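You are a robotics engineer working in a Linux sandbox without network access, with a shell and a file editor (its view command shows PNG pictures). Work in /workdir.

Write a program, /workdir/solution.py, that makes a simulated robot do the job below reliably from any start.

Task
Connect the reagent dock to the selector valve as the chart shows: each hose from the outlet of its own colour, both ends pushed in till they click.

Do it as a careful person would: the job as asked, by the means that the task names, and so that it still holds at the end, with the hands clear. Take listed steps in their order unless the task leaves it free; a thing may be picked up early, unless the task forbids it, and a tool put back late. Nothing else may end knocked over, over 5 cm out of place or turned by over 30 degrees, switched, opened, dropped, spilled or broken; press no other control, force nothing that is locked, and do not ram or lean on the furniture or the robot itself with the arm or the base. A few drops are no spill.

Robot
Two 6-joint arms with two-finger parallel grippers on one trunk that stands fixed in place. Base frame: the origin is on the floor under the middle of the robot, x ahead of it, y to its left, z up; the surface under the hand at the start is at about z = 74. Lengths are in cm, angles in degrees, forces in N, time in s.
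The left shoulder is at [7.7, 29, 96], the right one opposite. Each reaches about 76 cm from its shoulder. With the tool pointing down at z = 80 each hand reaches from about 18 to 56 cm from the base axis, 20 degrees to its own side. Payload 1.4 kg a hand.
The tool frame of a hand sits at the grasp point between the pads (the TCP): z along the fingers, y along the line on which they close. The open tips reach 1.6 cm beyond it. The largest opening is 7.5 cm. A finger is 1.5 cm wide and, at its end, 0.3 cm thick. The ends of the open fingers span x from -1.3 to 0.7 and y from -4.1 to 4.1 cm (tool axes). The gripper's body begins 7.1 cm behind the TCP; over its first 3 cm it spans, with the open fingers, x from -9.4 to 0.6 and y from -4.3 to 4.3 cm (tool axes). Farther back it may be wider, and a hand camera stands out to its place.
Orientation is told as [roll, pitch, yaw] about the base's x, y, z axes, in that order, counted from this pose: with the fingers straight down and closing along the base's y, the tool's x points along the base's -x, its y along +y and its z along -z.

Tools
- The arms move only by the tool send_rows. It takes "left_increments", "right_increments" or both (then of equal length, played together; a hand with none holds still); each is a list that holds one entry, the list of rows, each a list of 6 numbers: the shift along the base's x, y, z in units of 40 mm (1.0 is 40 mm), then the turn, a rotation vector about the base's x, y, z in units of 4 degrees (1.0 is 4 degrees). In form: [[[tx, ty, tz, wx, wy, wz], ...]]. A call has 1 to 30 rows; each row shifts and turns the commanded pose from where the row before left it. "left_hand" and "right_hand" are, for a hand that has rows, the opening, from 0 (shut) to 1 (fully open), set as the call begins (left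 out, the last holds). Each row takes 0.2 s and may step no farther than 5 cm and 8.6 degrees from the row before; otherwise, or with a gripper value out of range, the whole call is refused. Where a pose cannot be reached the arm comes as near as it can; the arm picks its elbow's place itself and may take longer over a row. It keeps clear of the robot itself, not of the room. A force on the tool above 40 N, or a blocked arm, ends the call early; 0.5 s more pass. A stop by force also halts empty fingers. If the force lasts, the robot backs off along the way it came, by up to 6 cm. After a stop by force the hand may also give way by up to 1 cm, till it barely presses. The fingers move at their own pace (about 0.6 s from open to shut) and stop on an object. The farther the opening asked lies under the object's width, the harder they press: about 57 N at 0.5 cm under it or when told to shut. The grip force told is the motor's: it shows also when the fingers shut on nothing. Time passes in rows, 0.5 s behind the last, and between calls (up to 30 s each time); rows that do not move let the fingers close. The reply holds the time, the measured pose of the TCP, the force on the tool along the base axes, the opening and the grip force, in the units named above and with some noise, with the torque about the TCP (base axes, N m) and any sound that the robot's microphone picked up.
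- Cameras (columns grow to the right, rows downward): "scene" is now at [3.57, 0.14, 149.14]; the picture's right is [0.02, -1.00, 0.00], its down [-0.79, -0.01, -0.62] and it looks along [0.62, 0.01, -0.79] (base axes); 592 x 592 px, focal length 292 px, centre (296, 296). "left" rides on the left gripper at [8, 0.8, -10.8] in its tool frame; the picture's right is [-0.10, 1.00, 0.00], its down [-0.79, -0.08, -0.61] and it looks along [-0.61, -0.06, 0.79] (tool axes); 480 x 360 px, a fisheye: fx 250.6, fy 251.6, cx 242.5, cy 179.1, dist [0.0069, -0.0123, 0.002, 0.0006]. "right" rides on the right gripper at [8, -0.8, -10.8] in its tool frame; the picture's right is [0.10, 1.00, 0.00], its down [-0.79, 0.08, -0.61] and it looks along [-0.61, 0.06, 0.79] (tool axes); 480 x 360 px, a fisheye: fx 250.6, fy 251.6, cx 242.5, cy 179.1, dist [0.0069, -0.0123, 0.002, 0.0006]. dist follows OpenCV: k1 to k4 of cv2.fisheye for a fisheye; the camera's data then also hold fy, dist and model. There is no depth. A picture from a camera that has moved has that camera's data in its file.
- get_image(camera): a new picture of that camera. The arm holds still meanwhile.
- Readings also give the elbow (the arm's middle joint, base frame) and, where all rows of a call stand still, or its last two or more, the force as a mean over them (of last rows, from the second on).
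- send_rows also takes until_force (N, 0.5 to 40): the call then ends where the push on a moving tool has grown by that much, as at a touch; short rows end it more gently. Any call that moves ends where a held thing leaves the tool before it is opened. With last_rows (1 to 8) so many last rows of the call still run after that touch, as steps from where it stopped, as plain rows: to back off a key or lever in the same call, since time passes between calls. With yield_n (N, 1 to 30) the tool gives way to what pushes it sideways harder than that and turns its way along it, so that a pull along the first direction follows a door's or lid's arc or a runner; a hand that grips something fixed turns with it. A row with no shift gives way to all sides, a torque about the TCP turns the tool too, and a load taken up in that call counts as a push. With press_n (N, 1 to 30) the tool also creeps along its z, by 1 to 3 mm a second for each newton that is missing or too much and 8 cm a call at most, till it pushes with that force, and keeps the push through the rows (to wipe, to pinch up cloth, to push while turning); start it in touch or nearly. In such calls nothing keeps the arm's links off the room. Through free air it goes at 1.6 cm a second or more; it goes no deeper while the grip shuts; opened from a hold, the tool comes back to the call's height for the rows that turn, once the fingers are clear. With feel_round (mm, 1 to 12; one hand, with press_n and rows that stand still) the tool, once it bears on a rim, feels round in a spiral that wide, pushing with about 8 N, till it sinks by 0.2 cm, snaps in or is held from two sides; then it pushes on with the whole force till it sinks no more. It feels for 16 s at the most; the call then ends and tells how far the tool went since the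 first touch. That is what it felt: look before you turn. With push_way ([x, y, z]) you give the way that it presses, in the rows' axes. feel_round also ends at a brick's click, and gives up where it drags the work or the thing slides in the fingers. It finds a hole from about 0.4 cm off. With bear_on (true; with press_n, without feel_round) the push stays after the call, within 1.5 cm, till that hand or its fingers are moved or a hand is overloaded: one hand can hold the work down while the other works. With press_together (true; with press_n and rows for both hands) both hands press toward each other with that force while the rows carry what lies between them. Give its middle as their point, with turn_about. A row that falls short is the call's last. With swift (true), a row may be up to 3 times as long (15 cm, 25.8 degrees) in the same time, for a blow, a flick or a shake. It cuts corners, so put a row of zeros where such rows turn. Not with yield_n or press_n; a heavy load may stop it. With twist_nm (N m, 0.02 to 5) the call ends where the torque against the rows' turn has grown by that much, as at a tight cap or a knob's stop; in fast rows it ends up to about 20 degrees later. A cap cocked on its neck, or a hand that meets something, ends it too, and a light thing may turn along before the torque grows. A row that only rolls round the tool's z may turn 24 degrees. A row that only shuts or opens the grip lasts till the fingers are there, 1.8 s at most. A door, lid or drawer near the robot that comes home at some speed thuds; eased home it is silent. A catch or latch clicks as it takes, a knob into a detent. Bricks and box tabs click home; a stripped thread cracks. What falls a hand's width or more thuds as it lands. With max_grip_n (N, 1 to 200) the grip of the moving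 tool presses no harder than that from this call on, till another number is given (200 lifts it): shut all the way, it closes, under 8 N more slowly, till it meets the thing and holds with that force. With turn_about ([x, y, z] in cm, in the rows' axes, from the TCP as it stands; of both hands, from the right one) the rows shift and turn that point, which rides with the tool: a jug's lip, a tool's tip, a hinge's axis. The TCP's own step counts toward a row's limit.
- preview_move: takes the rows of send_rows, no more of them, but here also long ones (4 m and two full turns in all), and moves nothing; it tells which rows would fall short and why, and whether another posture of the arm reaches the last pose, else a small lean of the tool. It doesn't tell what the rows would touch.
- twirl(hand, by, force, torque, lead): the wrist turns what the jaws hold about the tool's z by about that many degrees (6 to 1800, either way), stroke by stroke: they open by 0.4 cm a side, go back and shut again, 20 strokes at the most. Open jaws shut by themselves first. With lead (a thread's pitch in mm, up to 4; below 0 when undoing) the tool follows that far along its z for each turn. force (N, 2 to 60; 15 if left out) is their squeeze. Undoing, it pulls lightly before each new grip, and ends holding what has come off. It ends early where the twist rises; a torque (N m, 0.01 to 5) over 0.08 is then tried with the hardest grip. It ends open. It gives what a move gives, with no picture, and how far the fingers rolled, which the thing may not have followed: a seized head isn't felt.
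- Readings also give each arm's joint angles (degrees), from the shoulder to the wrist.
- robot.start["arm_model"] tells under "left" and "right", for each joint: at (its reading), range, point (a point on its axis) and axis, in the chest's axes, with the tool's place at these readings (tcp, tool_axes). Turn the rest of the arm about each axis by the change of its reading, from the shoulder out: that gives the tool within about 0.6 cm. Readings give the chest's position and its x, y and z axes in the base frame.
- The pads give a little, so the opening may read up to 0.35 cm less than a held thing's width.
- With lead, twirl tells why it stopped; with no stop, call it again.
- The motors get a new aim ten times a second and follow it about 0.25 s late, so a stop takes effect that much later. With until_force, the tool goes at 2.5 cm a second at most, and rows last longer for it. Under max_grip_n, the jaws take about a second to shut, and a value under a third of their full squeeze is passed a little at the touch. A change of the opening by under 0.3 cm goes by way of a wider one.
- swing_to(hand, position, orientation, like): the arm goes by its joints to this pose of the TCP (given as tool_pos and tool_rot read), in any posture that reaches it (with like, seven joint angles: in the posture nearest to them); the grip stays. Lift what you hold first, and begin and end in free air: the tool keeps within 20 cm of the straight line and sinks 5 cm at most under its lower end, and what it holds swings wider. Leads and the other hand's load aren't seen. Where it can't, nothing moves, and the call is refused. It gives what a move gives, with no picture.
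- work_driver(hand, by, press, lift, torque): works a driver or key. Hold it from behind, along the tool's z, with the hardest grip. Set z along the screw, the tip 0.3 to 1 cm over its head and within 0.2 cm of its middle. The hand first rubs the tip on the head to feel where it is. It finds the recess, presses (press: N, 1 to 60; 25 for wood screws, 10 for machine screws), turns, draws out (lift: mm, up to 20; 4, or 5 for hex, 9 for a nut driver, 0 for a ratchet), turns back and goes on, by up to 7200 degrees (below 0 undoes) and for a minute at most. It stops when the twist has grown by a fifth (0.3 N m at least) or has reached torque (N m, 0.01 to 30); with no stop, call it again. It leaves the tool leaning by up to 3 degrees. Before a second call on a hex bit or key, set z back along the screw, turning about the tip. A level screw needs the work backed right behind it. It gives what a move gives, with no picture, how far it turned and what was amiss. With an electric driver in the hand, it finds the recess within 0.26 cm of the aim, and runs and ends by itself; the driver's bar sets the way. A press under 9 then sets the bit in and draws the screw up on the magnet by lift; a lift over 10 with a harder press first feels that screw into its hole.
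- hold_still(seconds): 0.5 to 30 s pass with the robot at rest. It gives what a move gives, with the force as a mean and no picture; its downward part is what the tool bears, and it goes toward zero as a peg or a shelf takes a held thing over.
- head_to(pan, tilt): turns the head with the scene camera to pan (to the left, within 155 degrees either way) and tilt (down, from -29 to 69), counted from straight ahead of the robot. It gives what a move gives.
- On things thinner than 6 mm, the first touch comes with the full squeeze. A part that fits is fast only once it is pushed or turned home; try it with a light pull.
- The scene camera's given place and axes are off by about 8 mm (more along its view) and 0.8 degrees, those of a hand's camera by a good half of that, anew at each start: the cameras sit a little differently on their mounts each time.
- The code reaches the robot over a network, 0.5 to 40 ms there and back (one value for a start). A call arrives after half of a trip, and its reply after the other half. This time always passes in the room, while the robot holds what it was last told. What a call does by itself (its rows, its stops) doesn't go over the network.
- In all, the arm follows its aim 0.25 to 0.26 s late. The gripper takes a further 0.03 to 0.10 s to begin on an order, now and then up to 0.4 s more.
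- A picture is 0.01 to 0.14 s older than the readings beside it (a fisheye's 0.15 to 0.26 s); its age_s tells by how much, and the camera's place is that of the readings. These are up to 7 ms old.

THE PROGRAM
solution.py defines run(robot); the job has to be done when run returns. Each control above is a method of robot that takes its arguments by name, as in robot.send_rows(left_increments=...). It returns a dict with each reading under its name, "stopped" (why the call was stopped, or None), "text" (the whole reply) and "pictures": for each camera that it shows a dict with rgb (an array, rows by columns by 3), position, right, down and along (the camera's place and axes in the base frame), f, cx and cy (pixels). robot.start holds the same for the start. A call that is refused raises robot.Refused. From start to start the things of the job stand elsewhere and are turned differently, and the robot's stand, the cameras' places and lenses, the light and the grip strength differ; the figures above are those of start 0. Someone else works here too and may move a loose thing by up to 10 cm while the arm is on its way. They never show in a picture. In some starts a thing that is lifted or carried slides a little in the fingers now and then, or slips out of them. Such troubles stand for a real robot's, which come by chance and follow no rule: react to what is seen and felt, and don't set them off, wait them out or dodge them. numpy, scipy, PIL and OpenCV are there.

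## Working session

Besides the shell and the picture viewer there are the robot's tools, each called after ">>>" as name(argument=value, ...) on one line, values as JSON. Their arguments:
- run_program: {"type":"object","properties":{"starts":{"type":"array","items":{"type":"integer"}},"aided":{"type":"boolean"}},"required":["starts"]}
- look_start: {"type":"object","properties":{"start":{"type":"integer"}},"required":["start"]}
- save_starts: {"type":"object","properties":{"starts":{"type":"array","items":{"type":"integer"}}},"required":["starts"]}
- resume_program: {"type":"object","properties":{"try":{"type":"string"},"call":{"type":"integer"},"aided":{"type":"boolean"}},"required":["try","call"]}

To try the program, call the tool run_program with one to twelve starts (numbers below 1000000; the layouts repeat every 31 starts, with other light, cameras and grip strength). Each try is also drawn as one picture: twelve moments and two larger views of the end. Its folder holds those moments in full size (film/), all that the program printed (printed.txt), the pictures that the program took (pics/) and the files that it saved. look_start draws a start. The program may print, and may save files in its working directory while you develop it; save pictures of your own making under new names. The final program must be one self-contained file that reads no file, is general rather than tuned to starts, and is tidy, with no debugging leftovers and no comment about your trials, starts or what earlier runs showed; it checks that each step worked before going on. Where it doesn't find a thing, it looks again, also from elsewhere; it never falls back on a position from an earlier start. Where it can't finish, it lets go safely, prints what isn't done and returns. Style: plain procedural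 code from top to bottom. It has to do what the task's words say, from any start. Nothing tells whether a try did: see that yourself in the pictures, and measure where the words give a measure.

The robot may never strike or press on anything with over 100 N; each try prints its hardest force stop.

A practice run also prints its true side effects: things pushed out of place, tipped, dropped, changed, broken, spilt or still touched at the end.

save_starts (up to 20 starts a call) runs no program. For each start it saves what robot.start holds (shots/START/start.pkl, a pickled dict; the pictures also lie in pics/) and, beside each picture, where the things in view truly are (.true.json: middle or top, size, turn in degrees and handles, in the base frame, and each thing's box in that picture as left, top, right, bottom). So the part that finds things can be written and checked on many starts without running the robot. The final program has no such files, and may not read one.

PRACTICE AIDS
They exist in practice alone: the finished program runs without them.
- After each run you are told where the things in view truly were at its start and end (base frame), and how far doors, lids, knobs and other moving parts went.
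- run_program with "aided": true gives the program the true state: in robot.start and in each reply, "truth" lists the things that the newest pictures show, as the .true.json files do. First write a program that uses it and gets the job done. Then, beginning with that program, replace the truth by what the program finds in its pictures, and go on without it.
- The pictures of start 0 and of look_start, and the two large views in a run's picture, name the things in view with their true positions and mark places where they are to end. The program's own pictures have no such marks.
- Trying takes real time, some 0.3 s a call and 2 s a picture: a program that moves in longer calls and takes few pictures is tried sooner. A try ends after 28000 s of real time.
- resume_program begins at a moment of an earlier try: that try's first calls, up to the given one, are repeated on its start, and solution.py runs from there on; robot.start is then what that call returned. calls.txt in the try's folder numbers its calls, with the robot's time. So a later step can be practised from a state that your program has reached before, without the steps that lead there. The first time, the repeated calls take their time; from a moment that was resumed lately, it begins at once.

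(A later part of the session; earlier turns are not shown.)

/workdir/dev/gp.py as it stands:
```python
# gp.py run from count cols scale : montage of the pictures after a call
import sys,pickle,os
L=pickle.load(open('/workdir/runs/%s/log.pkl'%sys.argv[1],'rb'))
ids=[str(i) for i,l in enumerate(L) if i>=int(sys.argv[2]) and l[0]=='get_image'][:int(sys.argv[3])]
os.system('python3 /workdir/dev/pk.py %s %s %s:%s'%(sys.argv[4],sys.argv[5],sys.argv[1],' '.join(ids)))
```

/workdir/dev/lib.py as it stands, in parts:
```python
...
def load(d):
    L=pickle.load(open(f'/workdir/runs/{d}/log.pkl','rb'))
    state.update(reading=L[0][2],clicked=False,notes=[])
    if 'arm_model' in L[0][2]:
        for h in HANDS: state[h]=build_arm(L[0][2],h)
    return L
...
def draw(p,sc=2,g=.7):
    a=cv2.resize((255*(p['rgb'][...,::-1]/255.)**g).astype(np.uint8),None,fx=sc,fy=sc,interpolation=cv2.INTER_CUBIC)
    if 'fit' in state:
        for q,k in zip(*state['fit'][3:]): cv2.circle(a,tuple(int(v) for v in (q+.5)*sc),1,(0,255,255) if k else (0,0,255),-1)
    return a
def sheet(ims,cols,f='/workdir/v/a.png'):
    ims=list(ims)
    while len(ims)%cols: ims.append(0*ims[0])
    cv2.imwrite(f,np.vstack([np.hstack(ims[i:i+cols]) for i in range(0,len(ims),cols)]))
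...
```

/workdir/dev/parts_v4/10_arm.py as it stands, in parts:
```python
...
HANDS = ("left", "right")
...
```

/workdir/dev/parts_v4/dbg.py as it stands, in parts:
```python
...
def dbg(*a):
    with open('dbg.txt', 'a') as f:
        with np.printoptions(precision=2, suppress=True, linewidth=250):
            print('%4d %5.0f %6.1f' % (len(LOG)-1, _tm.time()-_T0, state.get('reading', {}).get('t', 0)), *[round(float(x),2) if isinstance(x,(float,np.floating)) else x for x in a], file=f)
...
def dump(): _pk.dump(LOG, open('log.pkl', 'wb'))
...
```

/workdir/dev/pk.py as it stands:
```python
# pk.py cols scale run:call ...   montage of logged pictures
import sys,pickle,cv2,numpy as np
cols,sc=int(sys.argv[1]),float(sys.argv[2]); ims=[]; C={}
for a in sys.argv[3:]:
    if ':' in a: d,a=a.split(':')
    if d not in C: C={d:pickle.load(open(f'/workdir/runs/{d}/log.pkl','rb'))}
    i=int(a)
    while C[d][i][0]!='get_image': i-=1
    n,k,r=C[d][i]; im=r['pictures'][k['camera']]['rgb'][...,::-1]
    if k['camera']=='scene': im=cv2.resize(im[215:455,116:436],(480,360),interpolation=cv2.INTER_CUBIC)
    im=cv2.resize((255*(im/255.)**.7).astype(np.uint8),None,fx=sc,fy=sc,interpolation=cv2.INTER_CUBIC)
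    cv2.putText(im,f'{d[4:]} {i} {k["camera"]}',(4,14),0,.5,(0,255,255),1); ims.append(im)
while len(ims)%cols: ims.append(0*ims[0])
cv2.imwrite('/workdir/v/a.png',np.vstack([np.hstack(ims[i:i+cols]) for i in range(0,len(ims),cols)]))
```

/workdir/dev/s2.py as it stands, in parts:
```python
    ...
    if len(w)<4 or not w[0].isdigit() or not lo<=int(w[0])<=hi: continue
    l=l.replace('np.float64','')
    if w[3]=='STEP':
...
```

View /workdir/v/a.png

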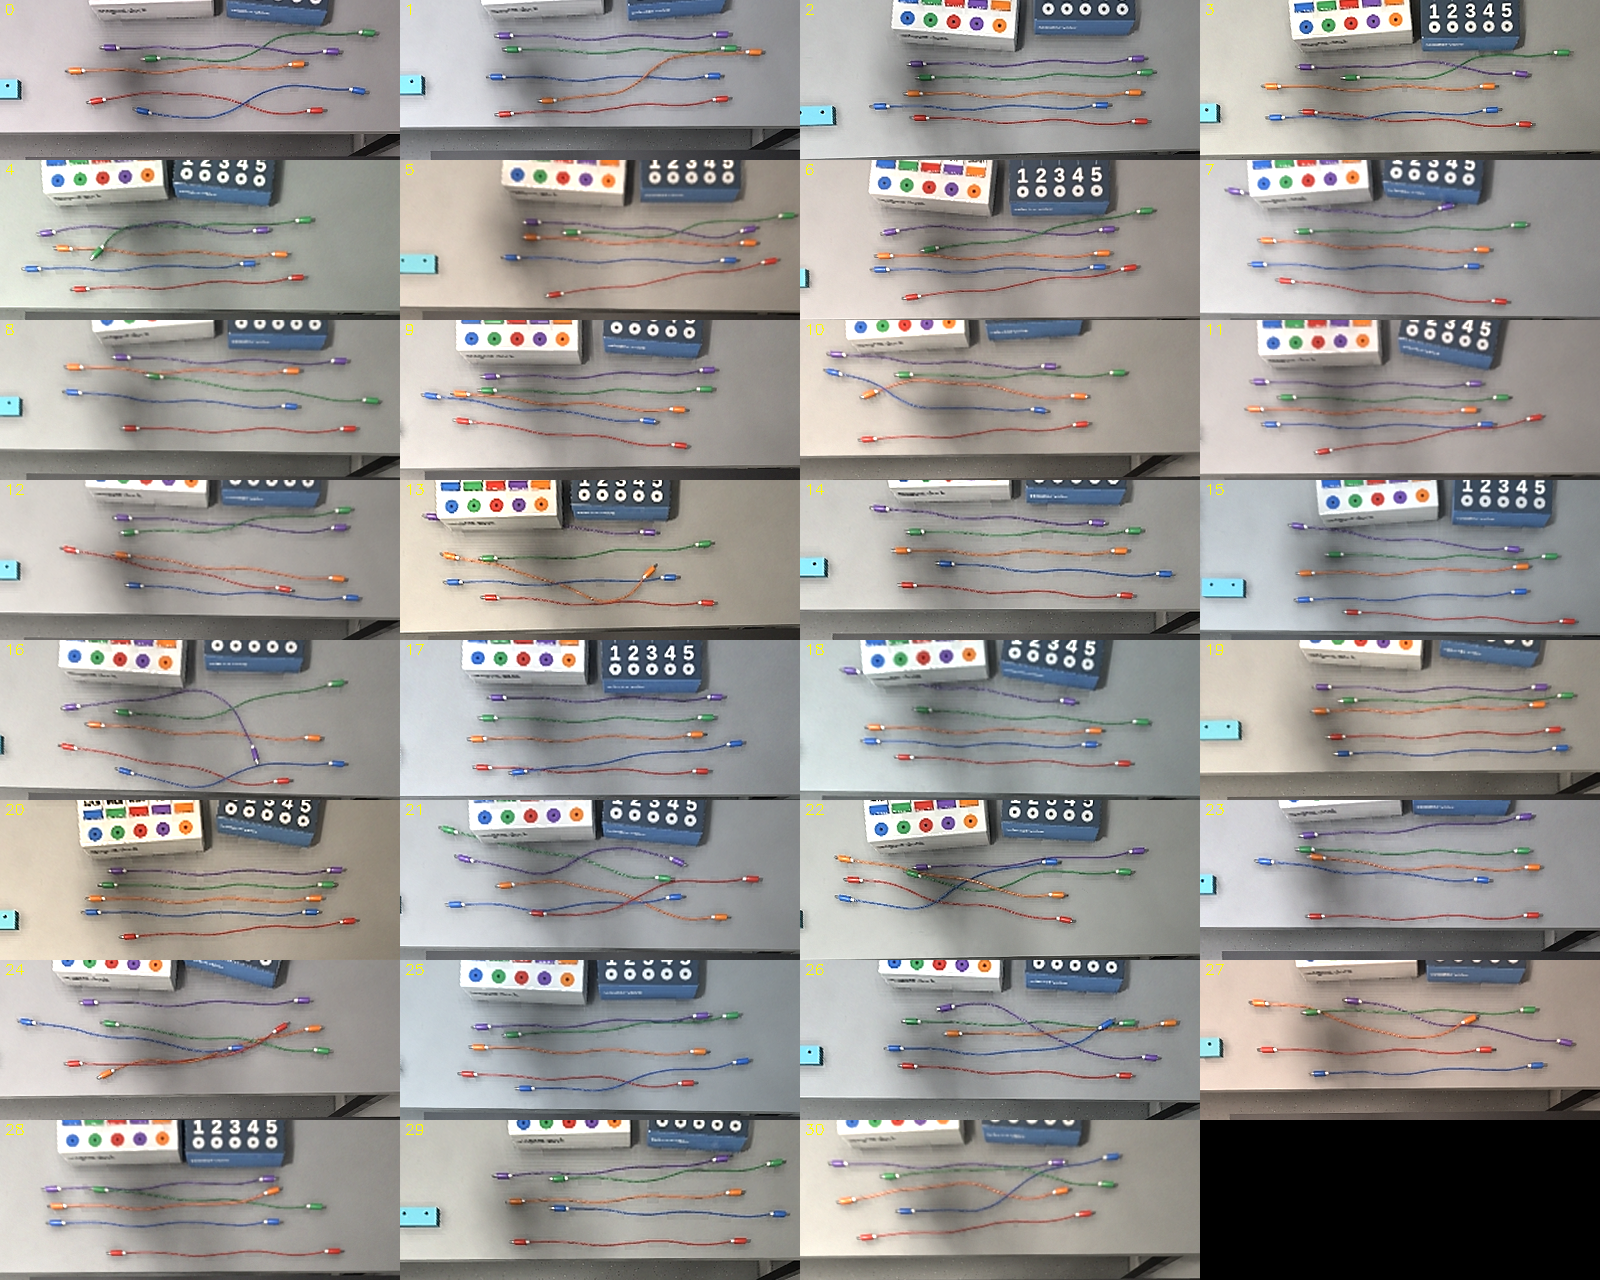

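```bash
cd /workdir; ls -d runs/0[2-4]*_start* | wc -l; grep -E "left the tool|slipped|not where it was" runs/*/dbg.txt | cut -c1-150; echo; awk '$1>=149 && $1<=231' runs/045_start57/dbg.txt | grep -vE "follow" | cut -c1-200; python3 - <<'E'
import pickle
L=pickle.load(open('/workdir/runs/045_start57/log.pkl','rb'))
for i in range(641,661):
    r=L[i][2]
    if 'right_finger_gap' in r: print(i,L[i][0],r['right_finger_gap'],r['right_finger_force'],r['right_force'])
E
```

```text
85
runs/021_start1/dbg.txt: 161   412  222.7 TROUBLE the green coupling is not where it was
runs/021_start4/dbg.txt:  82   265  107.2 TROUBLE the purple coupling is not where it was
runs/021_start4/dbg.txt:  97   317  133.8 TROUBLE the purple coupling is not where it was
runs/022_start24/dbg.txt: 310   805  401.8 TROUBLE the blue coupling has slipped out
runs/022_start7/dbg.txt:1253  2996 1798.8 TROUBLE the green coupling is not where it was
runs/022_start7/dbg.txt:1263  3009 1816.7 TROUBLE the green coupling is not where it was
runs/022_start7/dbg.txt:1273  3023 1834.8 TROUBLE the green coupling is not where it was
runs/032_start7/dbg.txt:  64   149   79.1 TROUBLE the arm was stopped: stopped in row 2 (left hand): the held thing left the tool; the commanded pose 
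runs/034_start7/dbg.txt: 161   304  198.2 TROUBLE the arm was stopped: stopped in row 2 (left hand): the held thing left the tool; the commanded pose 
runs/035_start7/dbg.txt:  72   239   91.9 TROUBLE the purple coupling is not where it was
runs/037_start20/dbg.txt:  27    56   37.1 TROUBLE the arm was stopped: stopped in row 4 (left hand): the held thing left the tool; the commanded pose
runs/041_start18/dbg.txt:  55    78   62.5 TROUBLE the arm was stopped: stopped in row 5 (left hand): the held thing left the tool; the commanded pose
runs/042_start26/dbg.txt: 171   380  280.4 TROUBLE park the arm was stopped: stopped in row 21 (left hand): the held thing left the tool; the commande
runs/045_start18/dbg.txt:  54    84   63.0 TROUBLE the arm was stopped: stopped in row 8 (left hand): the held thing left the tool; the commanded pose
runs/045_start57/dbg.txt: 163   449  245.7 TROUBLE the arm was stopped: stopped in row 2 (left hand): the held thing left the tool; the commanded pose
runs/045_start57/dbg.txt: 202   558  311.1 TROUBLE the arm was stopped: stopped in row 2 (left hand): the held thing left the tool; the commanded pose
runs/045_start57/dbg.txt: 659  1826  916.0 TROUBLE the arm was stopped: stopped in row 2 (right hand): the held thing left the tool; the commanded pos

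 149   413  221.5 STEP purple dock [49.85 18.25 74.7 ] 87.17 {'hand': 'left', 'tilt': 0.0, 'flip': True, 'lean': 26.0, 'cost': 3.666666666666667, 'tight': 'body'} shift (array([43.6, 24.2, 74.7]), 86.
 152   422  231.8   look (array([50.03, 18.24, 74.3 ]), 91) agree 0.8 true ([50.9, 18.9, 74.8], 173.0, 84)
 156   429  236.6   look (array([50.35, 18.83, 74.3 ]), 90) agree 0.67 true ([50.9, 18.9, 74.8], 173.0, 84)
 157   431  239.0   over [-0.13 -0.02  2.6 ] [-8.6, 1.3, 1.7]
 159   437  242.1   at [ 0.28 -0.13 -0.13] [-4.9, 1.0, 10.3] ([50.9, 18.9, 74.7], 174.0, 90)
 161   444  244.1   gap 0.98 [ 0.66 -0.2   0.07]
 162   446  244.1   look (array([50.54, 18.3 , 74.3 ]), 93) agree 0.77 true ([50.9, 19.0, 74.7], 179.0, 90)
 163   449  245.7 TROUBLE the arm was stopped: stopped in row 2 (left hand): the held thing left the tool; the commanded pose is now the measured one
 168   465  254.3 STEP purple dock [49.85 18.25 74.7 ] 88.95 {'hand': 'left', 'tilt': 12.0, 'flip': False, 'lean': -26.0, 'cost': 4.266666666666667, 'tight': 'body'} shift (array([42.6, 22.2, 74.7]), 
 171   473  263.7   look (array([50.68, 20.34, 74.3 ]), 90) agree 1.0 true ([50.9, 19.2, 74.8], 174.0, 84)
 175   478  268.6   look (array([50.86, 19.97, 74.3 ]), 90) agree 1.0 true ([50.9, 19.2, 74.8], 174.0, 84)
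 177   486  272.2   over [-0.32  0.15  2.54] [-10.2, 4.1, 4.5]
 179   496  275.1   at [-0.32  0.38  0.19] [-11.8, 3.2, 11.3] ([51.0, 19.3, 74.6], 178.0, 90)
 181   505  277.0   gap 0.0 [0.14 0.31 0.63]
 182   507  277.0   look None agree 0.07 true ([51.0, 19.3, 74.6], 178.0, 90)
 183   511  278.9 TROUBLE the fingers did not get behind the purple coupling
 188   525  287.1 STEP purple dock [49.6 19.5 74.7] 77.25 {'hand': 'left', 'tilt': 0.0, 'flip': False, 'lean': -26.0, 'cost': 3.666666666666667, 'tight': 'body'} shift (array([44.6, 20.2, 74.7]), 78.2
 191   532  297.4   look (array([50.32, 20.59, 74.3 ]), 84) agree 1.0 true ([50.8, 19.7, 74.7], 170.0, 87)
 195   536  302.0   look (array([50.6 , 20.81, 74.3 ]), 87) agree 1.0 true ([50.8, 19.7, 74.7], 170.0, 87)
 196   539  304.3   over [-0.02  0.22  2.65] [-8.6, 2.1, 2.3]
 198   547  307.5   at [ 0.07 -0.02 -0.19] [-6.3, 1.5, 9.9] ([50.9, 19.8, 74.7], 176.0, 89)
 200   552  309.6   gap 1.0 [ 0.43 -0.05 -0.04]
 201   554  309.6   look (array([51.01, 20.82, 74.3 ]), 90) agree 0.77 true ([51.0, 19.8, 74.6], 177.0, 90)
 202   558  311.1 TROUBLE the arm was stopped: stopped in row 2 (left hand): the held thing left the tool; the commanded pose is now the measured one
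 207   571  319.6 STEP purple dock [49.6 19.5 74.7] 87.08 {'hand': 'left', 'tilt': 0.0, 'flip': True, 'lean': 26.0, 'cost': 3.666666666666667, 'tight': 'body'} shift (array([43.6, 24.2, 74.7]), 86.900
 210   579  329.6   look (array([49.95, 19.22, 74.3 ]), 89) agree 0.8 true ([50.9, 20.3, 74.8], 173.0, 86)
 213   583  332.9   look (array([50.31, 19.37, 74.3 ]), 89) agree 0.77 true ([50.9, 20.3, 74.8], 173.0, 86)
 214   585  335.1   over [0.05 0.09 2.62] [-7.3, -0.1, 2.6]
 216   591  338.2   at [ 0.37 -0.1  -0.11] [-3.4, 1.1, 10.3] ([50.9, 20.3, 74.7], 172.0, 87)
 218   597  340.1   gap 1.19 [ 0.77 -0.15 -0.17]
 219   598  340.1   look (array([50.57, 19.51, 74.3 ]), 87) agree 0.87 true ([50.9, 20.3, 74.7], 178.0, 90)
 222   610  343.6     down 1.7 0.07 [ 0.16 -0.17  0.  ] [2.4, -1.2, 3.4]
 223   614  344.8     down 0.7 0.11 [ 0.21 -0.03  0.  ] [0.7, -0.8, 4.2]
 224   619  346.0     down 0.0 0.13 [ 0.23 -0.14  0.  ] [0.1, -1.4, 3.9]
 225   622  347.1     down -0.4 0.46 [ 0.47 -0.02  0.  ] [-0.8, -2.4, 6.9]
 231   639  356.4 STEP purple dock [46.6  24.25 74.7 ] 108.12 {'hand': 'left', 'tilt': -12.0, 'flip': False, 'lean': -20.0, 'cost': 2.2666666666666666} shift (array([33.6, 22.2, 74.7]), 127.3552586599
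642 send_rows 1.11 50.9 [0.0, 0.0, -3.3]
643 send_rows 1.11 51.3 [8.7, 7.1, 1.9]
644 send_rows 1.11 51.3 [6.7, 5.5, -1.3]
645 send_rows 1.11 51.1 [-6.2, -4.6, 0.0]
647 send_rows 1.1 51.0 [0.5, 1.1, 4.2]
649 send_rows 1.1 51.0 [-6.7, -3.3, 2.8]
650 send_rows 1.1 50.9 [-1.5, 0.2, 3.7]
652 send_rows 1.1 51.0 [-6.1, -4.1, 2.9]
653 send_rows 1.1 50.6 [5.9, 3.6, -2.0]
654 send_rows 1.1 50.7 [-3.0, -1.8, 9.5]
655 send_rows 1.1 50.8 [-7.7, -6.0, 8.0]
656 send_rows 1.1 50.8 [-9.2, -6.2, 8.9]
657 send_rows 1.1 50.7 [-8.5, -5.5, 9.8]
658 send_rows 1.1 50.9 [-9.1, -5.5, 8.1]
659 send_rows 0.0 39.2 [-0.3, 0.3, 0.9]
660 send_rows 3.04 0.1 [1.3, 1.8, 0.2]
```

```bash
cd /workdir; for s in 30 80 55; do echo == $s; grep -nE "TROUBLE" runs/045_start$s/dbg.txt | cut -c1-100; done; grep -E "STEP|TROUBLE|push|brush|held|wide|near|plugged" runs/045_start30/dbg.txt | sed -e "s/np.float64//g; s/'hand': //; s/'//g; s/array//g" | awk '/STEP/{buf=""} {buf=buf"\n"substr($0,1,210)} /TROUBLE/{print buf}' | grep -v brush | head -50
```

```text
== 30
175: 272   677  365.1 TROUBLE the blue coupling does not click into the valve
383: 584  1419  769.7 TROUBLE the red coupling does not click into the valve
== 80
129: 194   373  232.8 TROUBLE the purple coupling does not click into the dock
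== 55
214: 329   836  454.8 TROUBLE the fingers did not get behind the red coupling
340: 525  1257  709.8 TROUBLE the fingers do not get down round the red coupling
350: 544  1298  741.7 TROUBLE the fingers did not get behind the red coupling
409: 639  1503  879.4 TROUBLE the fingers did not get the red coupling
560: 864  2006 1152.2 TROUBLE the coupling did not find its port in the valve
693:1066  2589 1406.5 TROUBLE the blue coupling does not click into the valve
774:1187  2933 1550.0 TROUBLE the blue coupling does not click into the valve

 174   443  248.2 STEP blue valve [ 48.8  -20.25  74.7 ] -79.68 {right, tilt: 27.0, flip: False, lean: 21.0, cost: (2.625)} plug  true ([48.6, -20.7, 74.6], 5.0, 90)
 189   466  269.0   held [0.19 0.04 1.65] ahead 0.93 below 1.31 nose [ 2.57 -0.09  2.91] gap 1.2
 194   490  277.3   wide (([54.61,  4.77, 81.59]), ([ 0.65, -3.29,  0.52])) ((0.8685389290596814), ([1.  , 1.  , 1.  , 0.78, 0.81]))
 197   501  281.4   near (([54.14,  4.7 , 81.74]), ([ 0.71, -3.58, -0.04])) ((0.8321660938736409), ([0.69, 1.  , 1.  , 0.75, 0.81])) nose [52.41  4.8  85.24] true ([53.0, 3.8, 86.1], -140.0, 1)
 200   509  284.4   near (([53.83,  4.82, 81.48]), ([ 0.52, -3.  ,  0.23])) ((0.7862993175705059), ([0.53, 1.  , 0.94, 0.75, 0.78])) nose [53.55  4.83 83.85] true ([54.4, 3.7, 84.9], -140.0, 1)
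 209   523  295.9     push [52.69  5.09 80.82] [-6.4, -4.0, 18.0] ([53.6, 3.9, 82.6], -140.0, 1) []
 224   554  312.3     push [50.78  5.09 79.48] [-6.0, -0.9, 19.6] ([51.7, 3.8, 81.4], -140.0, 3) []
 241   590  331.2     push [51.88  5.92 80.74] [-7.5, -7.5, 19.5] ([52.8, 4.7, 82.6], -140.0, 5) []
 257   630  348.4     push [52.16  4.88 80.75] [-5.4, -3.9, 19.4] ([53.1, 3.6, 82.6], -140.0, 7) []
 271   676  364.2     push [48.95  3.11 74.41] [-6.2, -5.7, 16.3] ([49.7, 2.0, 76.2], -136.0, 30) []
 272   677  365.1 TROUBLE the blue coupling does not click into the valve

 447  1122  611.7 STEP red valve [ 34.55 -13.25  74.7 ] -80.72 {right, tilt: 27.0, flip: False, lean: 0.0, cost: (0.0)} plug  true ([34.6, -13.7, 74.6], 6.0, 90)
 461  1140  630.4   held [-0.04  0.08  1.17] ahead 0.49 below 1.06 nose [ 2.36 -0.04  2.4 ] gap 1.18
 466  1162  638.5   wide (([54.73,  9.02, 81.58]), ([ 0.8 , -3.36,  0.48])) ((0.7241409707189549), ([1.  , 0.5 , 0.78, 0.81, 0.78]))
 468  1170  642.7   near (([54.16,  8.97, 81.52]), ([ 0.74, -2.94, -0.1 ])) ((0.7621908995295876), ([1.  , 0.53, 0.81, 0.81, 0.81])) nose [52.44  9.31 85.32] true ([53.1, 8.3, 86.3], -160.0, 3)
 471  1177  646.4   near None [0, 0] nose [53.22  9.01 82.88] true ([53.7, 8.1, 83.8], -159.0, 1)
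 506  1232  683.8     push [52.89  8.96 80.96] [-5.8, -1.9, 18.5] ([53.7, 7.7, 82.6], -160.0, 3) []
 525  1274  703.8     push [52.55  9.34 80.94] [-7.4, -6.6, 19.5] ([53.4, 8.1, 82.6], -160.0, 2) []
 542  1316  722.8     push [52.17  9.65 80.92] [-8.0, -7.3, 18.0] ([53.0, 8.4, 82.6], -161.0, 2) []
 564  1367  745.9     push [53.26  9.27 80.96] [-8.3, -7.4, 18.6] ([54.1, 8.0, 82.6], -160.0, 2) []
 582  1410  765.2     push [52.16  9.44 80.93] [-8.8, -7.2, 18.5] ([53.0, 8.1, 82.6], -161.0, 2) []
 583  1414  767.3     push [52.13  9.51 80.57] [-8.5, -4.9, 23.1] ([53.1, 8.2, 82.6], -162.0, 3) []
 584  1419  769.7     push [52.59  9.43 81.54] [-2.3, -2.1, 4.1] ([53.2, 8.3, 82.7], -162.0, 4) [stops so far: 1, stopped in row 8 (right hand): the arm was blocked; the commanded pose is now the measured one]
 584  1419  769.7 TROUBLE the red coupling does not click into the valve
```

```bash
cd /workdir; awk '$1>=200 && $1<=260' runs/045_start30/dbg.txt | sed -e "s/np.float64//g; s/array//g" | cut -c1-170 | grep -v brush; python3 dev/gp.py 045_start30 194 8 4 0.8
```

```text
 200   509  284.4   near (([53.83,  4.82, 81.48]), ([ 0.52, -3.  ,  0.23])) ((0.7862993175705059), ([0.53, 1.  , 0.94, 0.75, 0.78])) nose [53.55  4.83 83.85] true ([54.4,
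 204   517  290.0     feel 0.0 [-0.61  0.04 -0.19] ([53.4, 3.8, 82.6], -140.0, 0) [-0.08 -0.02]
 205   518  290.9     feel 0.0 [-0.67  0.21  0.1 ] ([53.4, 3.8, 82.6], -140.0, 0) [-0.13 -0.15]
 206   519  291.8     feel 0.2 [-0.51 -0.01 -0.07] ([53.4, 3.8, 82.6], -140.0, 0) [-0.15 -0.15]
 207   520  292.8     feel 0.4 [-0.49 -0.02 -0.18] ([53.5, 3.9, 82.6], -140.0, 1) [-0.07 -0.14]
 209   523  295.9     push [52.69  5.09 80.82] [-6.4, -4.0, 18.0] ([53.6, 3.9, 82.6], -140.0, 1) []
 210   525  296.7     ease [53.01  4.91 81.53] [-0.8, -0.8, 1.5] ([53.6, 3.9, 82.6], -140.0, 1)
 221   548  308.2     feel 0.0 [-1.7  -0.16 -1.05] ([51.7, 3.9, 81.7], -139.0, 6) [0.57 0.1 ]
 222   550  309.2     feel 0.0 [-1.71 -0.2  -1.54] ([51.8, 3.8, 81.4], -139.0, 8) [1.14 0.22]
 224   554  312.3     push [50.78  5.09 79.48] [-6.0, -0.9, 19.6] ([51.7, 3.8, 81.4], -140.0, 3) []
 225   555  313.2     ease [51.05  4.89 80.22] [-2.2, -1.5, 2.5] ([51.7, 3.8, 81.4], -140.0, 3)
 236   581  325.4     feel 0.0 [-1.12  0.63 -0.32] ([52.4, 4.6, 82.7], -139.0, 5) [ 0.22 -0.38]
 237   583  326.3     feel 0.0 [-0.98  0.67 -0.07] ([52.4, 4.6, 82.7], -138.0, 5) [ 0.36 -0.78]
 238   584  327.2     feel 0.2 [-0.93  0.6  -0.05] ([52.5, 4.5, 82.7], -138.0, 6) [ 0.59 -0.8 ]
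 239   586  328.1     feel 0.4 [-0.81  0.65 -0.33] ([52.7, 4.6, 82.6], -137.0, 6) [ 0.87 -0.8 ]
 241   590  331.2     push [51.88  5.92 80.74] [-7.5, -7.5, 19.5] ([52.8, 4.7, 82.6], -140.0, 5) []
 242   592  332.1     ease [52.22  5.74 81.55] [-0.9, -0.9, 1.3] ([52.9, 4.7, 82.7], -140.0, 5)
 253   622  343.5     feel 0.0 [-0.76 -0.   -0.06] ([52.9, 3.5, 82.7], -140.0, 7) [0. 0.]
 254   624  344.4     feel 0.0 [-0.73 -0.03 -0.24] ([52.9, 3.5, 82.7], -140.0, 7) [-0.01  0.02]
 255   625  345.4     feel 0.2 [-0.6  -0.15 -0.32] ([52.9, 3.6, 82.6], -140.0, 7) [0.02 0.11]
 257   630  348.4     push [52.16  4.88 80.75] [-5.4, -3.9, 19.4] ([53.1, 3.6, 82.6], -140.0, 7) []
 258   632  349.4     ease [52.54  4.73 81.5 ] [-1.0, -1.7, 1.6] ([53.2, 3.7, 82.6], -140.0, 8)
```

View /workdir/v/a.png

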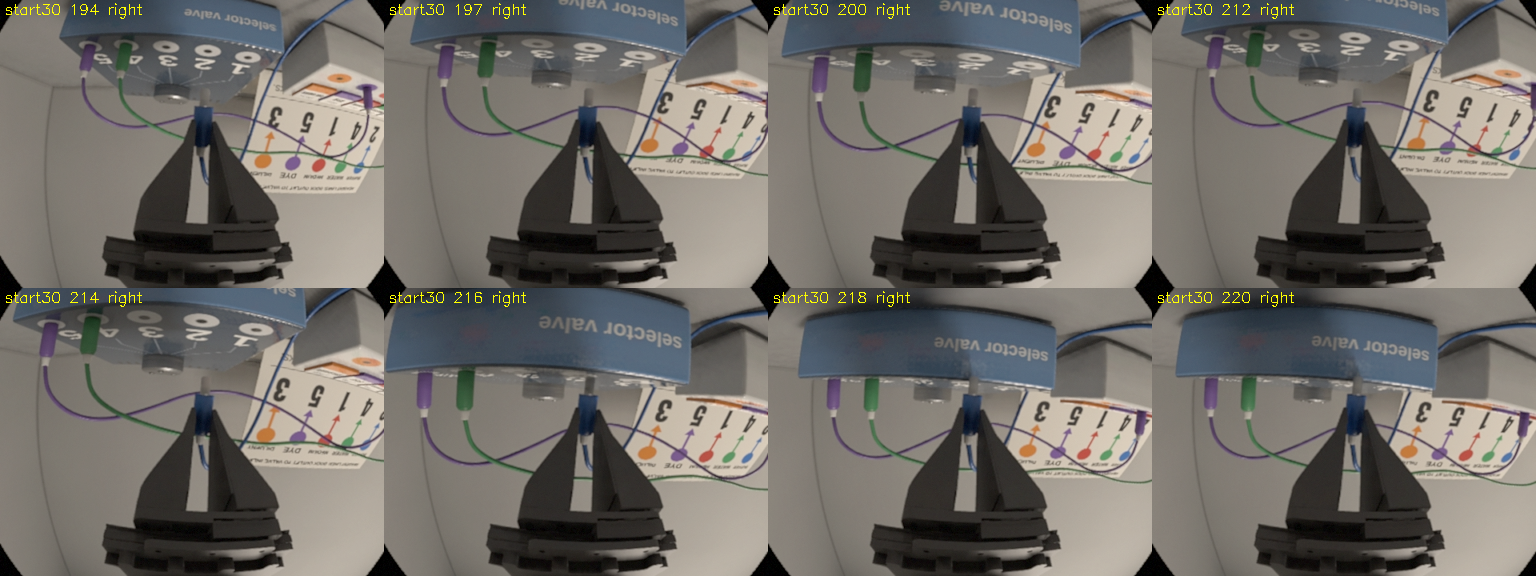

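```bash
cd /workdir; cat > dev/t21.py <<'E'
import re,glob,pickle,numpy as np,sys
S=[]
for d in sorted(glob.glob('runs/045_*')+glob.glob('runs/037_*')):
    L=pickle.load(open(d+'/log.pkl','rb')); cur=None; hand=None; name=None
    lines=open(d+'/dbg.txt').read().split('\n')
    for li,l in enumerate(lines):
        if 'STEP' in l:
            m=re.search("'hand': '(\w+)'",l); hand=m and m.group(1); name=l.split()[5]
        m=re.match(r'\s*(\d+) .*feel ([\d.]+) \[(.*?)\] \(\[(.*?)\]',l)
        if m:
            i=int(m.group(1)); off=[float(v) for v in m.group(3).split()]; t=[float(v) for v in m.group(4).split(',')]
            if cur is None or (float(m.group(2))==0 and len(cur['r'])>1): cur=dict(d=d[5:],i=i,hand=hand,name=name,r=[],after=[]); S.append(cur)
            cur['r'].append([float(m.group(2)),*off,*t,*L[i][2][hand+'_force']])
        elif cur is not None and len(cur['after'])<2:
            m=re.match(r'\s*(\d+) .*(push|ease) \[(.*?)\] \[(.*?)\] \(\[(.*?)\]',l)
            if m: cur['after'].append([float(v) for v in m.group(3).split()]+[float(v) for v in m.group(5).split(',')]+['snap' in l.lower() or 'click' in l.lower()])
            else: cur['after']+= [None,None]
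pickle.dump(S,open('dev/feels.pkl','wb'))
E
python3 dev/t21.py; python3 - <<'E'
import pickle,numpy as np
np.set_printoptions(precision=2,suppress=True,linewidth=200)
S=pickle.load(open('/workdir/dev/feels.pkl','rb'))
print(len(S))
tp=[];fp=[];no=[]
for s in S:
    r=np.array(s['r']); 
    if not s['after'] or s['after'][0] is None: no.append(s); continue
    (tp if s['after'][0][5]<82.3 else fp).append(s)
print(len(tp),len(fp),len(no))
def f(s):
    r=np.array(s['r']); return r[:,3].max()-r[-1,3], r[-2,3]-r[-1,3], r[-1,6], r[-1,0]-.75-r[-1,1], r[-1,9]-r[-2,9], np.median(r[:-1,3])-r[-1,3]
a=np.array([f(s) for s in tp]); print('true: drop, last step, true z, lag, dF, med'); print(np.percentile(a,[0,5,25,50,75,95,100],axis=0))
for s in fp: print(s['d'],s['i'],s['hand'],s['name'],np.array(f(s)),np.array(s['r'])[:,3],np.array(s['r'])[:,9])
print('not found:')
for s in no[:50]:
    r=np.array(s['r']); print(s['d'],s['i'],s['hand'],s['name'],'maxdrop %.2f'%(np.maximum.accumulate(r[:,3])-r[:,3]).max(),'true z',r[:,6].min(),r[:,6].max(), end=' | ')
E
```

```text
386
244 33 109
true: drop, last step, true z, lag, dF, med
[[ 0.   -1.32 81.4  -0.57 -6.   -1.32]
 [ 0.26  0.21 82.   -0.14 -4.6   0.24]
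 [ 0.33  0.29 82.2  -0.05 -3.3   0.31]
 [ 0.39  0.33 82.3   0.01 -2.5   0.36]
 [ 0.46  0.39 82.3   0.07 -1.6   0.41]
 [ 0.67  0.6  82.4   0.2   0.08  0.62]
 [ 0.79  0.64 82.7   0.96  7.5   0.67]]
037_start24 837 left valve [ 0.28  0.28 82.7  -0.27 12.2   0.14] [-0.06  0.23 -0.05] [14.  -0.2 12. ]
037_start24 937 left valve [ 0.23  0.01 82.6   0.15 -0.1   0.05] [0.26 0.44 0.22 0.21] [9.1 1.2 9.1 9. ]
037_start24 947 left valve [ 0.23  0.23 82.6  -0.16 11.9   0.09] [0.1  0.37 0.14] [13.7 -0.3 11.6]
037_start24 991 right valve [ 0.32  0.12 82.6   0.21  0.7   0.12] [0.19 0.5  0.3  0.18] [ 9.1 -0.1  5.1  5.8]
045_start24 1060 left valve [ 0.22  0.02 82.7   0.12  0.4   0.05] [0.21 0.38 0.2  0.18 0.16] [9.5 0.5 8.8 9.4 9.8]
045_start24 1093 left valve [ 0.22  0.03 82.7   0.1  -0.1   0.03] [ 0.   -0.14 -0.2  -0.21 -0.19 -0.22] [ 0.2  6.6  8.2 10.   9.4  9.3]
045_start30 204 right valve [ 0.28  0.11 82.6   0.14  2.8   0.11] [-0.19  0.1  -0.07 -0.18] [ 9.  -0.6  4.2  7. ]
045_start30 236 right valve [ 0.28  0.28 82.6   0.46  8.2   0.26] [-0.32 -0.07 -0.05 -0.33] [9.2 0.5 1.1 9.3]
045_start30 253 right valve [ 0.26  0.08 82.6   0.05  2.5   0.17] [-0.06 -0.24 -0.32] [0.5 5.7 8.2]
045_start30 500 right valve [ 0.24  0.04 82.6   0.36  2.    0.09] [ 0.03  0.19  0.05 -0.01 -0.05] [7.1 2.4 7.6 5.9 7.9]
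045_start30 518 right valve [ 0.26  0.05 82.6   0.3  -1.2   0.06] [-0.25 -0.   -0.12 -0.2  -0.21 -0.26] [8.5 0.6 4.3 6.8 7.8 6.6]
045_start30 537 right valve [ 0.24  0.24 82.6   0.28  6.    0.22] [-0.25 -0.02 -0.   -0.24] [8.6 2.2 1.3 7.3]
045_start30 554 right valve [ 0.24  0.04 82.6   0.2  -0.8   0.04] [-0.22 -0.02 -0.23 -0.21 -0.23 -0.21 -0.23 -0.22 -0.26] [8.4 1.4 7.9 7.5 8.1 8.1 7.9 8.4 7.6]
045_start30 576 right valve [ 0.29  0.07 82.6   0.5   1.5   0.18] [-0.25  0.01  0.   -0.21 -0.28] [9.  1.  1.8 6.2 7.7]
045_start55 986 right valve [ 0.24  0.04 82.7   0.32  0.8   0.07] [0.07 0.3  0.16 0.1  0.06] [7.5 1.1 3.8 6.8 7.6]
045_start55 1004 right valve [ 0.23  0.22 82.7   0.41  6.    0.22] [ 0.04  0.01  0.03 -0.19] [1.2 2.7 0.4 6.4]
045_start55 1021 right valve [ 0.22  0.04 82.6   0.43  0.8   0.05] [-0.26 -0.02 -0.03 -0.18 -0.23 -0.2  -0.24] [9.1 1.9 1.9 5.7 7.4 7.2 8. ]
045_start55 1041 right valve [ 0.25  0.13 82.7   0.46  2.4   0.25] [-0.05  0.03  0.03  0.03 -0.09 -0.22] [2.1 2.3 2.2 0.6 4.  6.4]
045_start55 1060 right valve [ 0.23  0.21 82.7   0.52  5.4   0.21] [ 0.04  0.01  0.02 -0.19] [1.2 0.3 2.1 7.5]
045_start55 1104 right valve [ 0.23  0.1  82.7   0.3   0.7   0.1 ] [0.13 0.46 0.33 0.23] [8.5 2.  4.1 4.8]
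045_start55 1121 right valve [ 0.23  0.02 82.7   0.28  0.2   0.12] [-0.27 -0.03 -0.03 -0.05 -0.23 -0.24 -0.26] [8.8 1.1 1.6 2.3 5.5 6.1 6.3]
045_start55 1141 right valve [ 0.24  0.05 82.7   0.53  1.    0.24] [-0.18 -0.01 -0.01 -0.01 -0.2  -0.25] [5.3 1.4 0.7 1.7 6.1 7.1]
045_start55 1160 right valve [ 0.22  0.05 82.7   0.26  0.9   0.14] [-0.29 -0.04 -0.04 -0.21 -0.26] [7.8 1.9 2.4 5.6 6.5]
045_start55 1178 right valve [ 0.23  0.23 82.7   0.03  4.6   0.08] [-0.18 -0.13 -0.28 -0.27  0.    0.   -0.23] [5.1 3.6 5.8 6.5 1.6 1.8 6.4]
045_start69 570 right valve [ 0.22  0.03 82.7   0.25 -0.3   0.03] [0.21 0.42 0.23 0.2 ] [5.8 0.8 7.2 6.9]
045_start69 608 right valve [ 0.24  0.05 82.6   0.28  0.9   0.11] [0.09 0.36 0.28 0.17 0.12] [10.1  1.1  4.9  7.1  8. ]
045_start69 626 right valve [ 0.23  0.1  82.6   0.32  3.8   0.1 ] [-0.24  0.04 -0.09 -0.19] [9.5 1.8 4.1 7.9]
045_start69 643 right valve [ 0.24  0.19 82.7   0.37  3.    0.19] [-0.23  0.06  0.01 -0.18] [7.1 1.3 2.  5. ]
045_start69 682 right valve [ 0.24  0.02 82.6   0.5   0.6   0.04] [0.18 0.4  0.41 0.21 0.19 0.17] [7.5 1.3 0.6 5.9 6.9 7.5]
045_start80 134 left dock [ 0.24  0.03 82.6   0.43  2.5   0.1 ] [-0.07  0.06 -0.08 -0.11 -0.15 -0.18] [12.6  4.2  9.5 13.1 15.6 18.1]
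045_start80 153 left dock [  0.26   0.26  82.6    0.06 -14.1    0.26] [0.4  0.14] [11.6 -2.5]
045_start80 168 left dock [ 0.23  0.07 82.6   0.13  1.5   0.07] [-0.07  0.13 -0.03 -0.1 ] [12.  -0.5  8.2  9.7]
045_start80 185 left dock [ 0.25  0.06 82.6   0.23  2.1   0.1 ] [-0.1   0.13  0.01 -0.06 -0.12] [12.2 -2.   5.3  9.7 11.8]
not found:
037_start14 65 left dock maxdrop 0.07 true z 82.6 82.6 | 037_start14 241 left dock maxdrop 0.04 true z 82.6 82.7 | 037_start15 102 left dock maxdrop 0.02 true z 82.6 82.6 | 037_start17 314 right valve maxdrop 0.09 true z 82.6 82.7 | 037_start17 325 right valve maxdrop 0.09 true z 82.6 82.7 | 037_start17 380 right valve maxdrop 0.09 true z 82.6 82.6 | 037_start17 391 right valve maxdrop 0.05 true z 82.6 82.7 | 037_start18 419 right valve maxdrop 0.09 true z 82.6 82.7 | 037_start18 431 right valve maxdrop 0.09 true z 82.6 82.7 | 037_start19 122 right valve maxdrop 0.05 true z 82.6 82.6 | 037_start19 133 right valve maxdrop 0.06 true z 82.6 82.7 | 037_start19 230 left dock maxdrop 0.09 true z 82.6 82.7 | 037_start20 294 right valve maxdrop 0.10 true z 82.6 82.6 | 037_start20 306 right valve maxdrop 0.03 true z 82.6 82.6 | 037_start24 101 right valve maxdrop 0.07 true z 82.6 82.7 | 037_start24 114 right valve maxdrop 0.08 true z 82.6 82.7 | 037_start24 502 left valve maxdrop 0.09 true z 82.6 82.7 | 037_start24 514 left valve maxdrop 0.07 true z 82.6 82.7 | 037_start24 525 left valve maxdrop 0.03 true z 82.6 82.7 | 037_start24 591 left dock maxdrop 0.07 true z 82.6 82.7 | 037_start26 338 left dock maxdrop 0.13 true z 82.5 82.6 | 037_start26 350 left dock maxdrop 0.07 true z 82.6 82.6 | 037_start26 361 left dock maxdrop 0.09 true z 82.5 82.6 | 037_start26 381 left dock maxdrop 0.15 true z 82.5 82.6 | 037_start26 392 left dock maxdrop 0.06 true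 z 82.6 82.6 | 037_start26 404 left dock maxdrop 0.06 true z 82.6 82.6 | 037_start26 415 left dock maxdrop 0.09 true z 82.6 82.6 | 037_start26 426 left dock maxdrop 0.15 true z 82.5 82.6 | 037_start26 437 left dock maxdrop 0.06 true z 82.6 82.6 | 037_start26 448 left dock maxdrop 0.06 true z 82.6 82.6 | 037_start27 266 right valve maxdrop 0.11 true z 82.6 82.7 | 037_start27 277 right valve maxdrop 0.03 true z 82.7 82.7 | 037_start27 452 right valve maxdrop 0.06 true z 82.6 82.7 | 037_start27 463 right valve maxdrop 0.08 true z 82.7 82.7 | 037_start28 108 right valve maxdrop 0.09 true z 82.6 82.7 | 037_start28 120 right valve maxdrop 0.07 true z 82.6 82.6 | 037_start28 420 left dock maxdrop 0.04 true z 82.6 82.7 | 037_start28 433 left dock maxdrop 0.06 true z 82.7 82.7 | 045_start18 198 right valve maxdrop 0.10 true z 82.6 82.6 | 045_start18 209 right valve maxdrop 0.05 true z 82.6 82.6 | 045_start18 260 left dock maxdrop 0.03 true z 82.6 82.7 | 045_start18 391 right valve maxdrop 0.15 true z 82.6 82.7 | 045_start18 403 right valve maxdrop 0.07 true z 82.6 82.7 | 045_start18 456 left dock maxdrop 0.02 true z 82.6 82.7 | 045_start18 467 left dock maxdrop 0.04 true z 82.7 82.7 | 045_start24 630 left valve maxdrop 0.06 true z 82.6 82.7 | 045_start24 641 left valve maxdrop 0.03 true z 82.6 82.7 | 045_start24 652 left valve maxdrop 0.08 true z 82.6 82.7 | 045_start24 673 left valve maxdrop 0.02 true z 82.6 82.6 | 045_start24 685 left valve maxdrop 0.07 true z 82.6 82.7 | /workdir/dev/t21.py:8: SyntaxWarning: invalid escape sequence '\w'
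  m=re.search("'hand': '(\w+)'",l); hand=m and m.group(1); name=l.split()[5]
```

```bash
cd /workdir; python3 - <<'E'
import pickle,numpy as np
np.set_printoptions(precision=2,suppress=True,linewidth=200)
S=pickle.load(open('/workdir/dev/feels.pkl','rb'))
tp=[];fp=[];no=[]
for s in S:
    if not s['after'] or s['after'][0] is None: no.append(s); continue
    (tp if s['after'][0][5]<82.3 else fp).append(s)
def drops(s,c):
    r=np.array(s['r']); z=r[:,3]+c*r[:,9]; return np.maximum.accumulate(z)-z
for c in (0,.015,.02,.025,.03,.035):
    a=np.array([drops(s,c)[-1] for s in tp]); b=np.array([drops(s,c).max() for s in fp]); n=np.array([drops(s,c).max() for s in no]); e=np.array([drops(s,c)[:-1].max() for s in tp if len(s['r'])>1])
    print(c,'true low',np.sort(a)[:14],'false high',np.sort(b)[-5:],'none',np.sort(n)[-4:],'early',np.sort(e)[-4:])
for s in tp:
    if drops(s,.025)[-1]<.28:
        r=np.array(s['r']); print(s['d'],s['i'],r[:,3],r[:,9],r[:,6],'lag',(r[:,0]-.75-r[:,1])[-1], s['after'])
for s in no:
    if drops(s,.025).max()>.2:
        r=np.array(s['r']); print('no',s['d'],s['i'],r[:,3],r[:,9],r[:,6])
E
```

```text
0 true low [0.   0.   0.22 0.23 0.23 0.23 0.23 0.24 0.24 0.25 0.25 0.25 0.26 0.26] false high [0.28 0.28 0.28 0.29 0.32] none [0.15 0.15 0.18 0.21] early [0.18 0.2  0.21 0.22]
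0.015 true low [0.   0.   0.11 0.26 0.26 0.28 0.28 0.29 0.29 0.3  0.3  0.31 0.31 0.31] false high [0.19 0.19 0.19 0.23 0.47] none [0.13 0.13 0.18 0.21] early [0.22 0.22 0.22 0.24]
0.02 true low [0.   0.   0.07 0.27 0.28 0.28 0.29 0.31 0.31 0.31 0.32 0.32 0.33 0.33] false high [0.17 0.17 0.17 0.2  0.54] none [0.13 0.14 0.19 0.23] early [0.24 0.24 0.24 0.26]
0.025 true low [0.   0.   0.04 0.28 0.29 0.29 0.31 0.33 0.33 0.33 0.33 0.33 0.33 0.35] false high [0.15 0.15 0.16 0.17 0.61] none [0.16 0.16 0.21 0.25] early [0.26 0.26 0.28 0.28]
0.03 true low [0.   0.   0.04 0.29 0.29 0.3  0.31 0.33 0.33 0.34 0.35 0.35 0.36 0.37] false high [0.15 0.15 0.17 0.2  0.68] none [0.18 0.2  0.22 0.26] early [0.3  0.3  0.31 0.35]
0.035 true low [0.   0.   0.04 0.27 0.3  0.3  0.32 0.34 0.35 0.36 0.37 0.38 0.38 0.38] false high [0.21 0.22 0.24 0.27 0.75] none [0.21 0.23 0.25 0.28] early [0.33 0.35 0.37 0.41]
045_start18 271 [-0.31 -0.28 -0.3  -0.44 -0.52] [9.  7.6 6.5 5.8 6.3] [82.6 82.6 82.6 82.5 82.4] lag 0.02999999999999997 [[51.71, 29.61, 79.23, 52.0, 29.8, 81.3, True], [52.02, 29.71, 79.89, 52.0, 29.8, 81.3, False]]
045_start24 1078 [-1.45 -0.13] [11.   5.7] [81.4 82.7] lag -0.17000000000000004 [[55.32, 6.59, 78.46, 55.2, 7.0, 81.4, False], [55.54, 6.57, 79.06, 55.2, 7.0, 81.4, False]]
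045_start24 1112 [-0.23 -0.04 -0.23 -0.23 -0.23 -0.24 -0.24 -0.24 -0.22 -0.27] [ 8.5  2.2  9.2  9.5  9.9  9.8  9.3  9.7  9.7 10. ] [82.7 82.7 82.7 82.7 82.7 82.7 82.7 82.6 82.6 82.6] lag 1.1102230246251565e-16 [[57.94, 5.33, 78.51, 57.7, 5.5, 81.4, True], [58.13, 5.16, 79.14, 57.7, 5.5, 81.4, False]]
045_start30 269 [-1.15 -0.13] [0.7 8.2] [81.6 82.6] lag 0.12 [[48.95, 3.11, 74.41, 49.7, 2.0, 76.2, False], [49.19, 2.97, 74.9, 49.8, 2.0, 76.2, False]]
no 037_start26 381 [-0.03 -0.02 -0.04 -0.05 -0.06 -0.04 -0.06 -0.06 -0.17] [8.4 7.  8.  8.8 8.6 8.  8.6 7.4 5.8] [82.6 82.6 82.6 82.6 82.6 82.6 82.6 82.6 82.5]
no 037_start26 426 [-0.03 -0.06 -0.07 -0.03 -0.05 -0.06 -0.07 -0.09 -0.18] [9.3 7.9 8.2 9.2 8.6 7.8 8.1 8.1 5.5] [82.6 82.6 82.6 82.6 82.6 82.6 82.6 82.6 82.5]
```

```bash
cd /workdir; python3 - <<'E'
exec(open('/workdir/dev/lib.py').read())
ims=[]
for d in ('045_start55','045_start57'):
    L=load(d)
    for h in HANDS:
        ims.append(draw(L[0][2]['pictures'][h],1.6))
sheet(ims,2)
E
```

```text
(no output)
```

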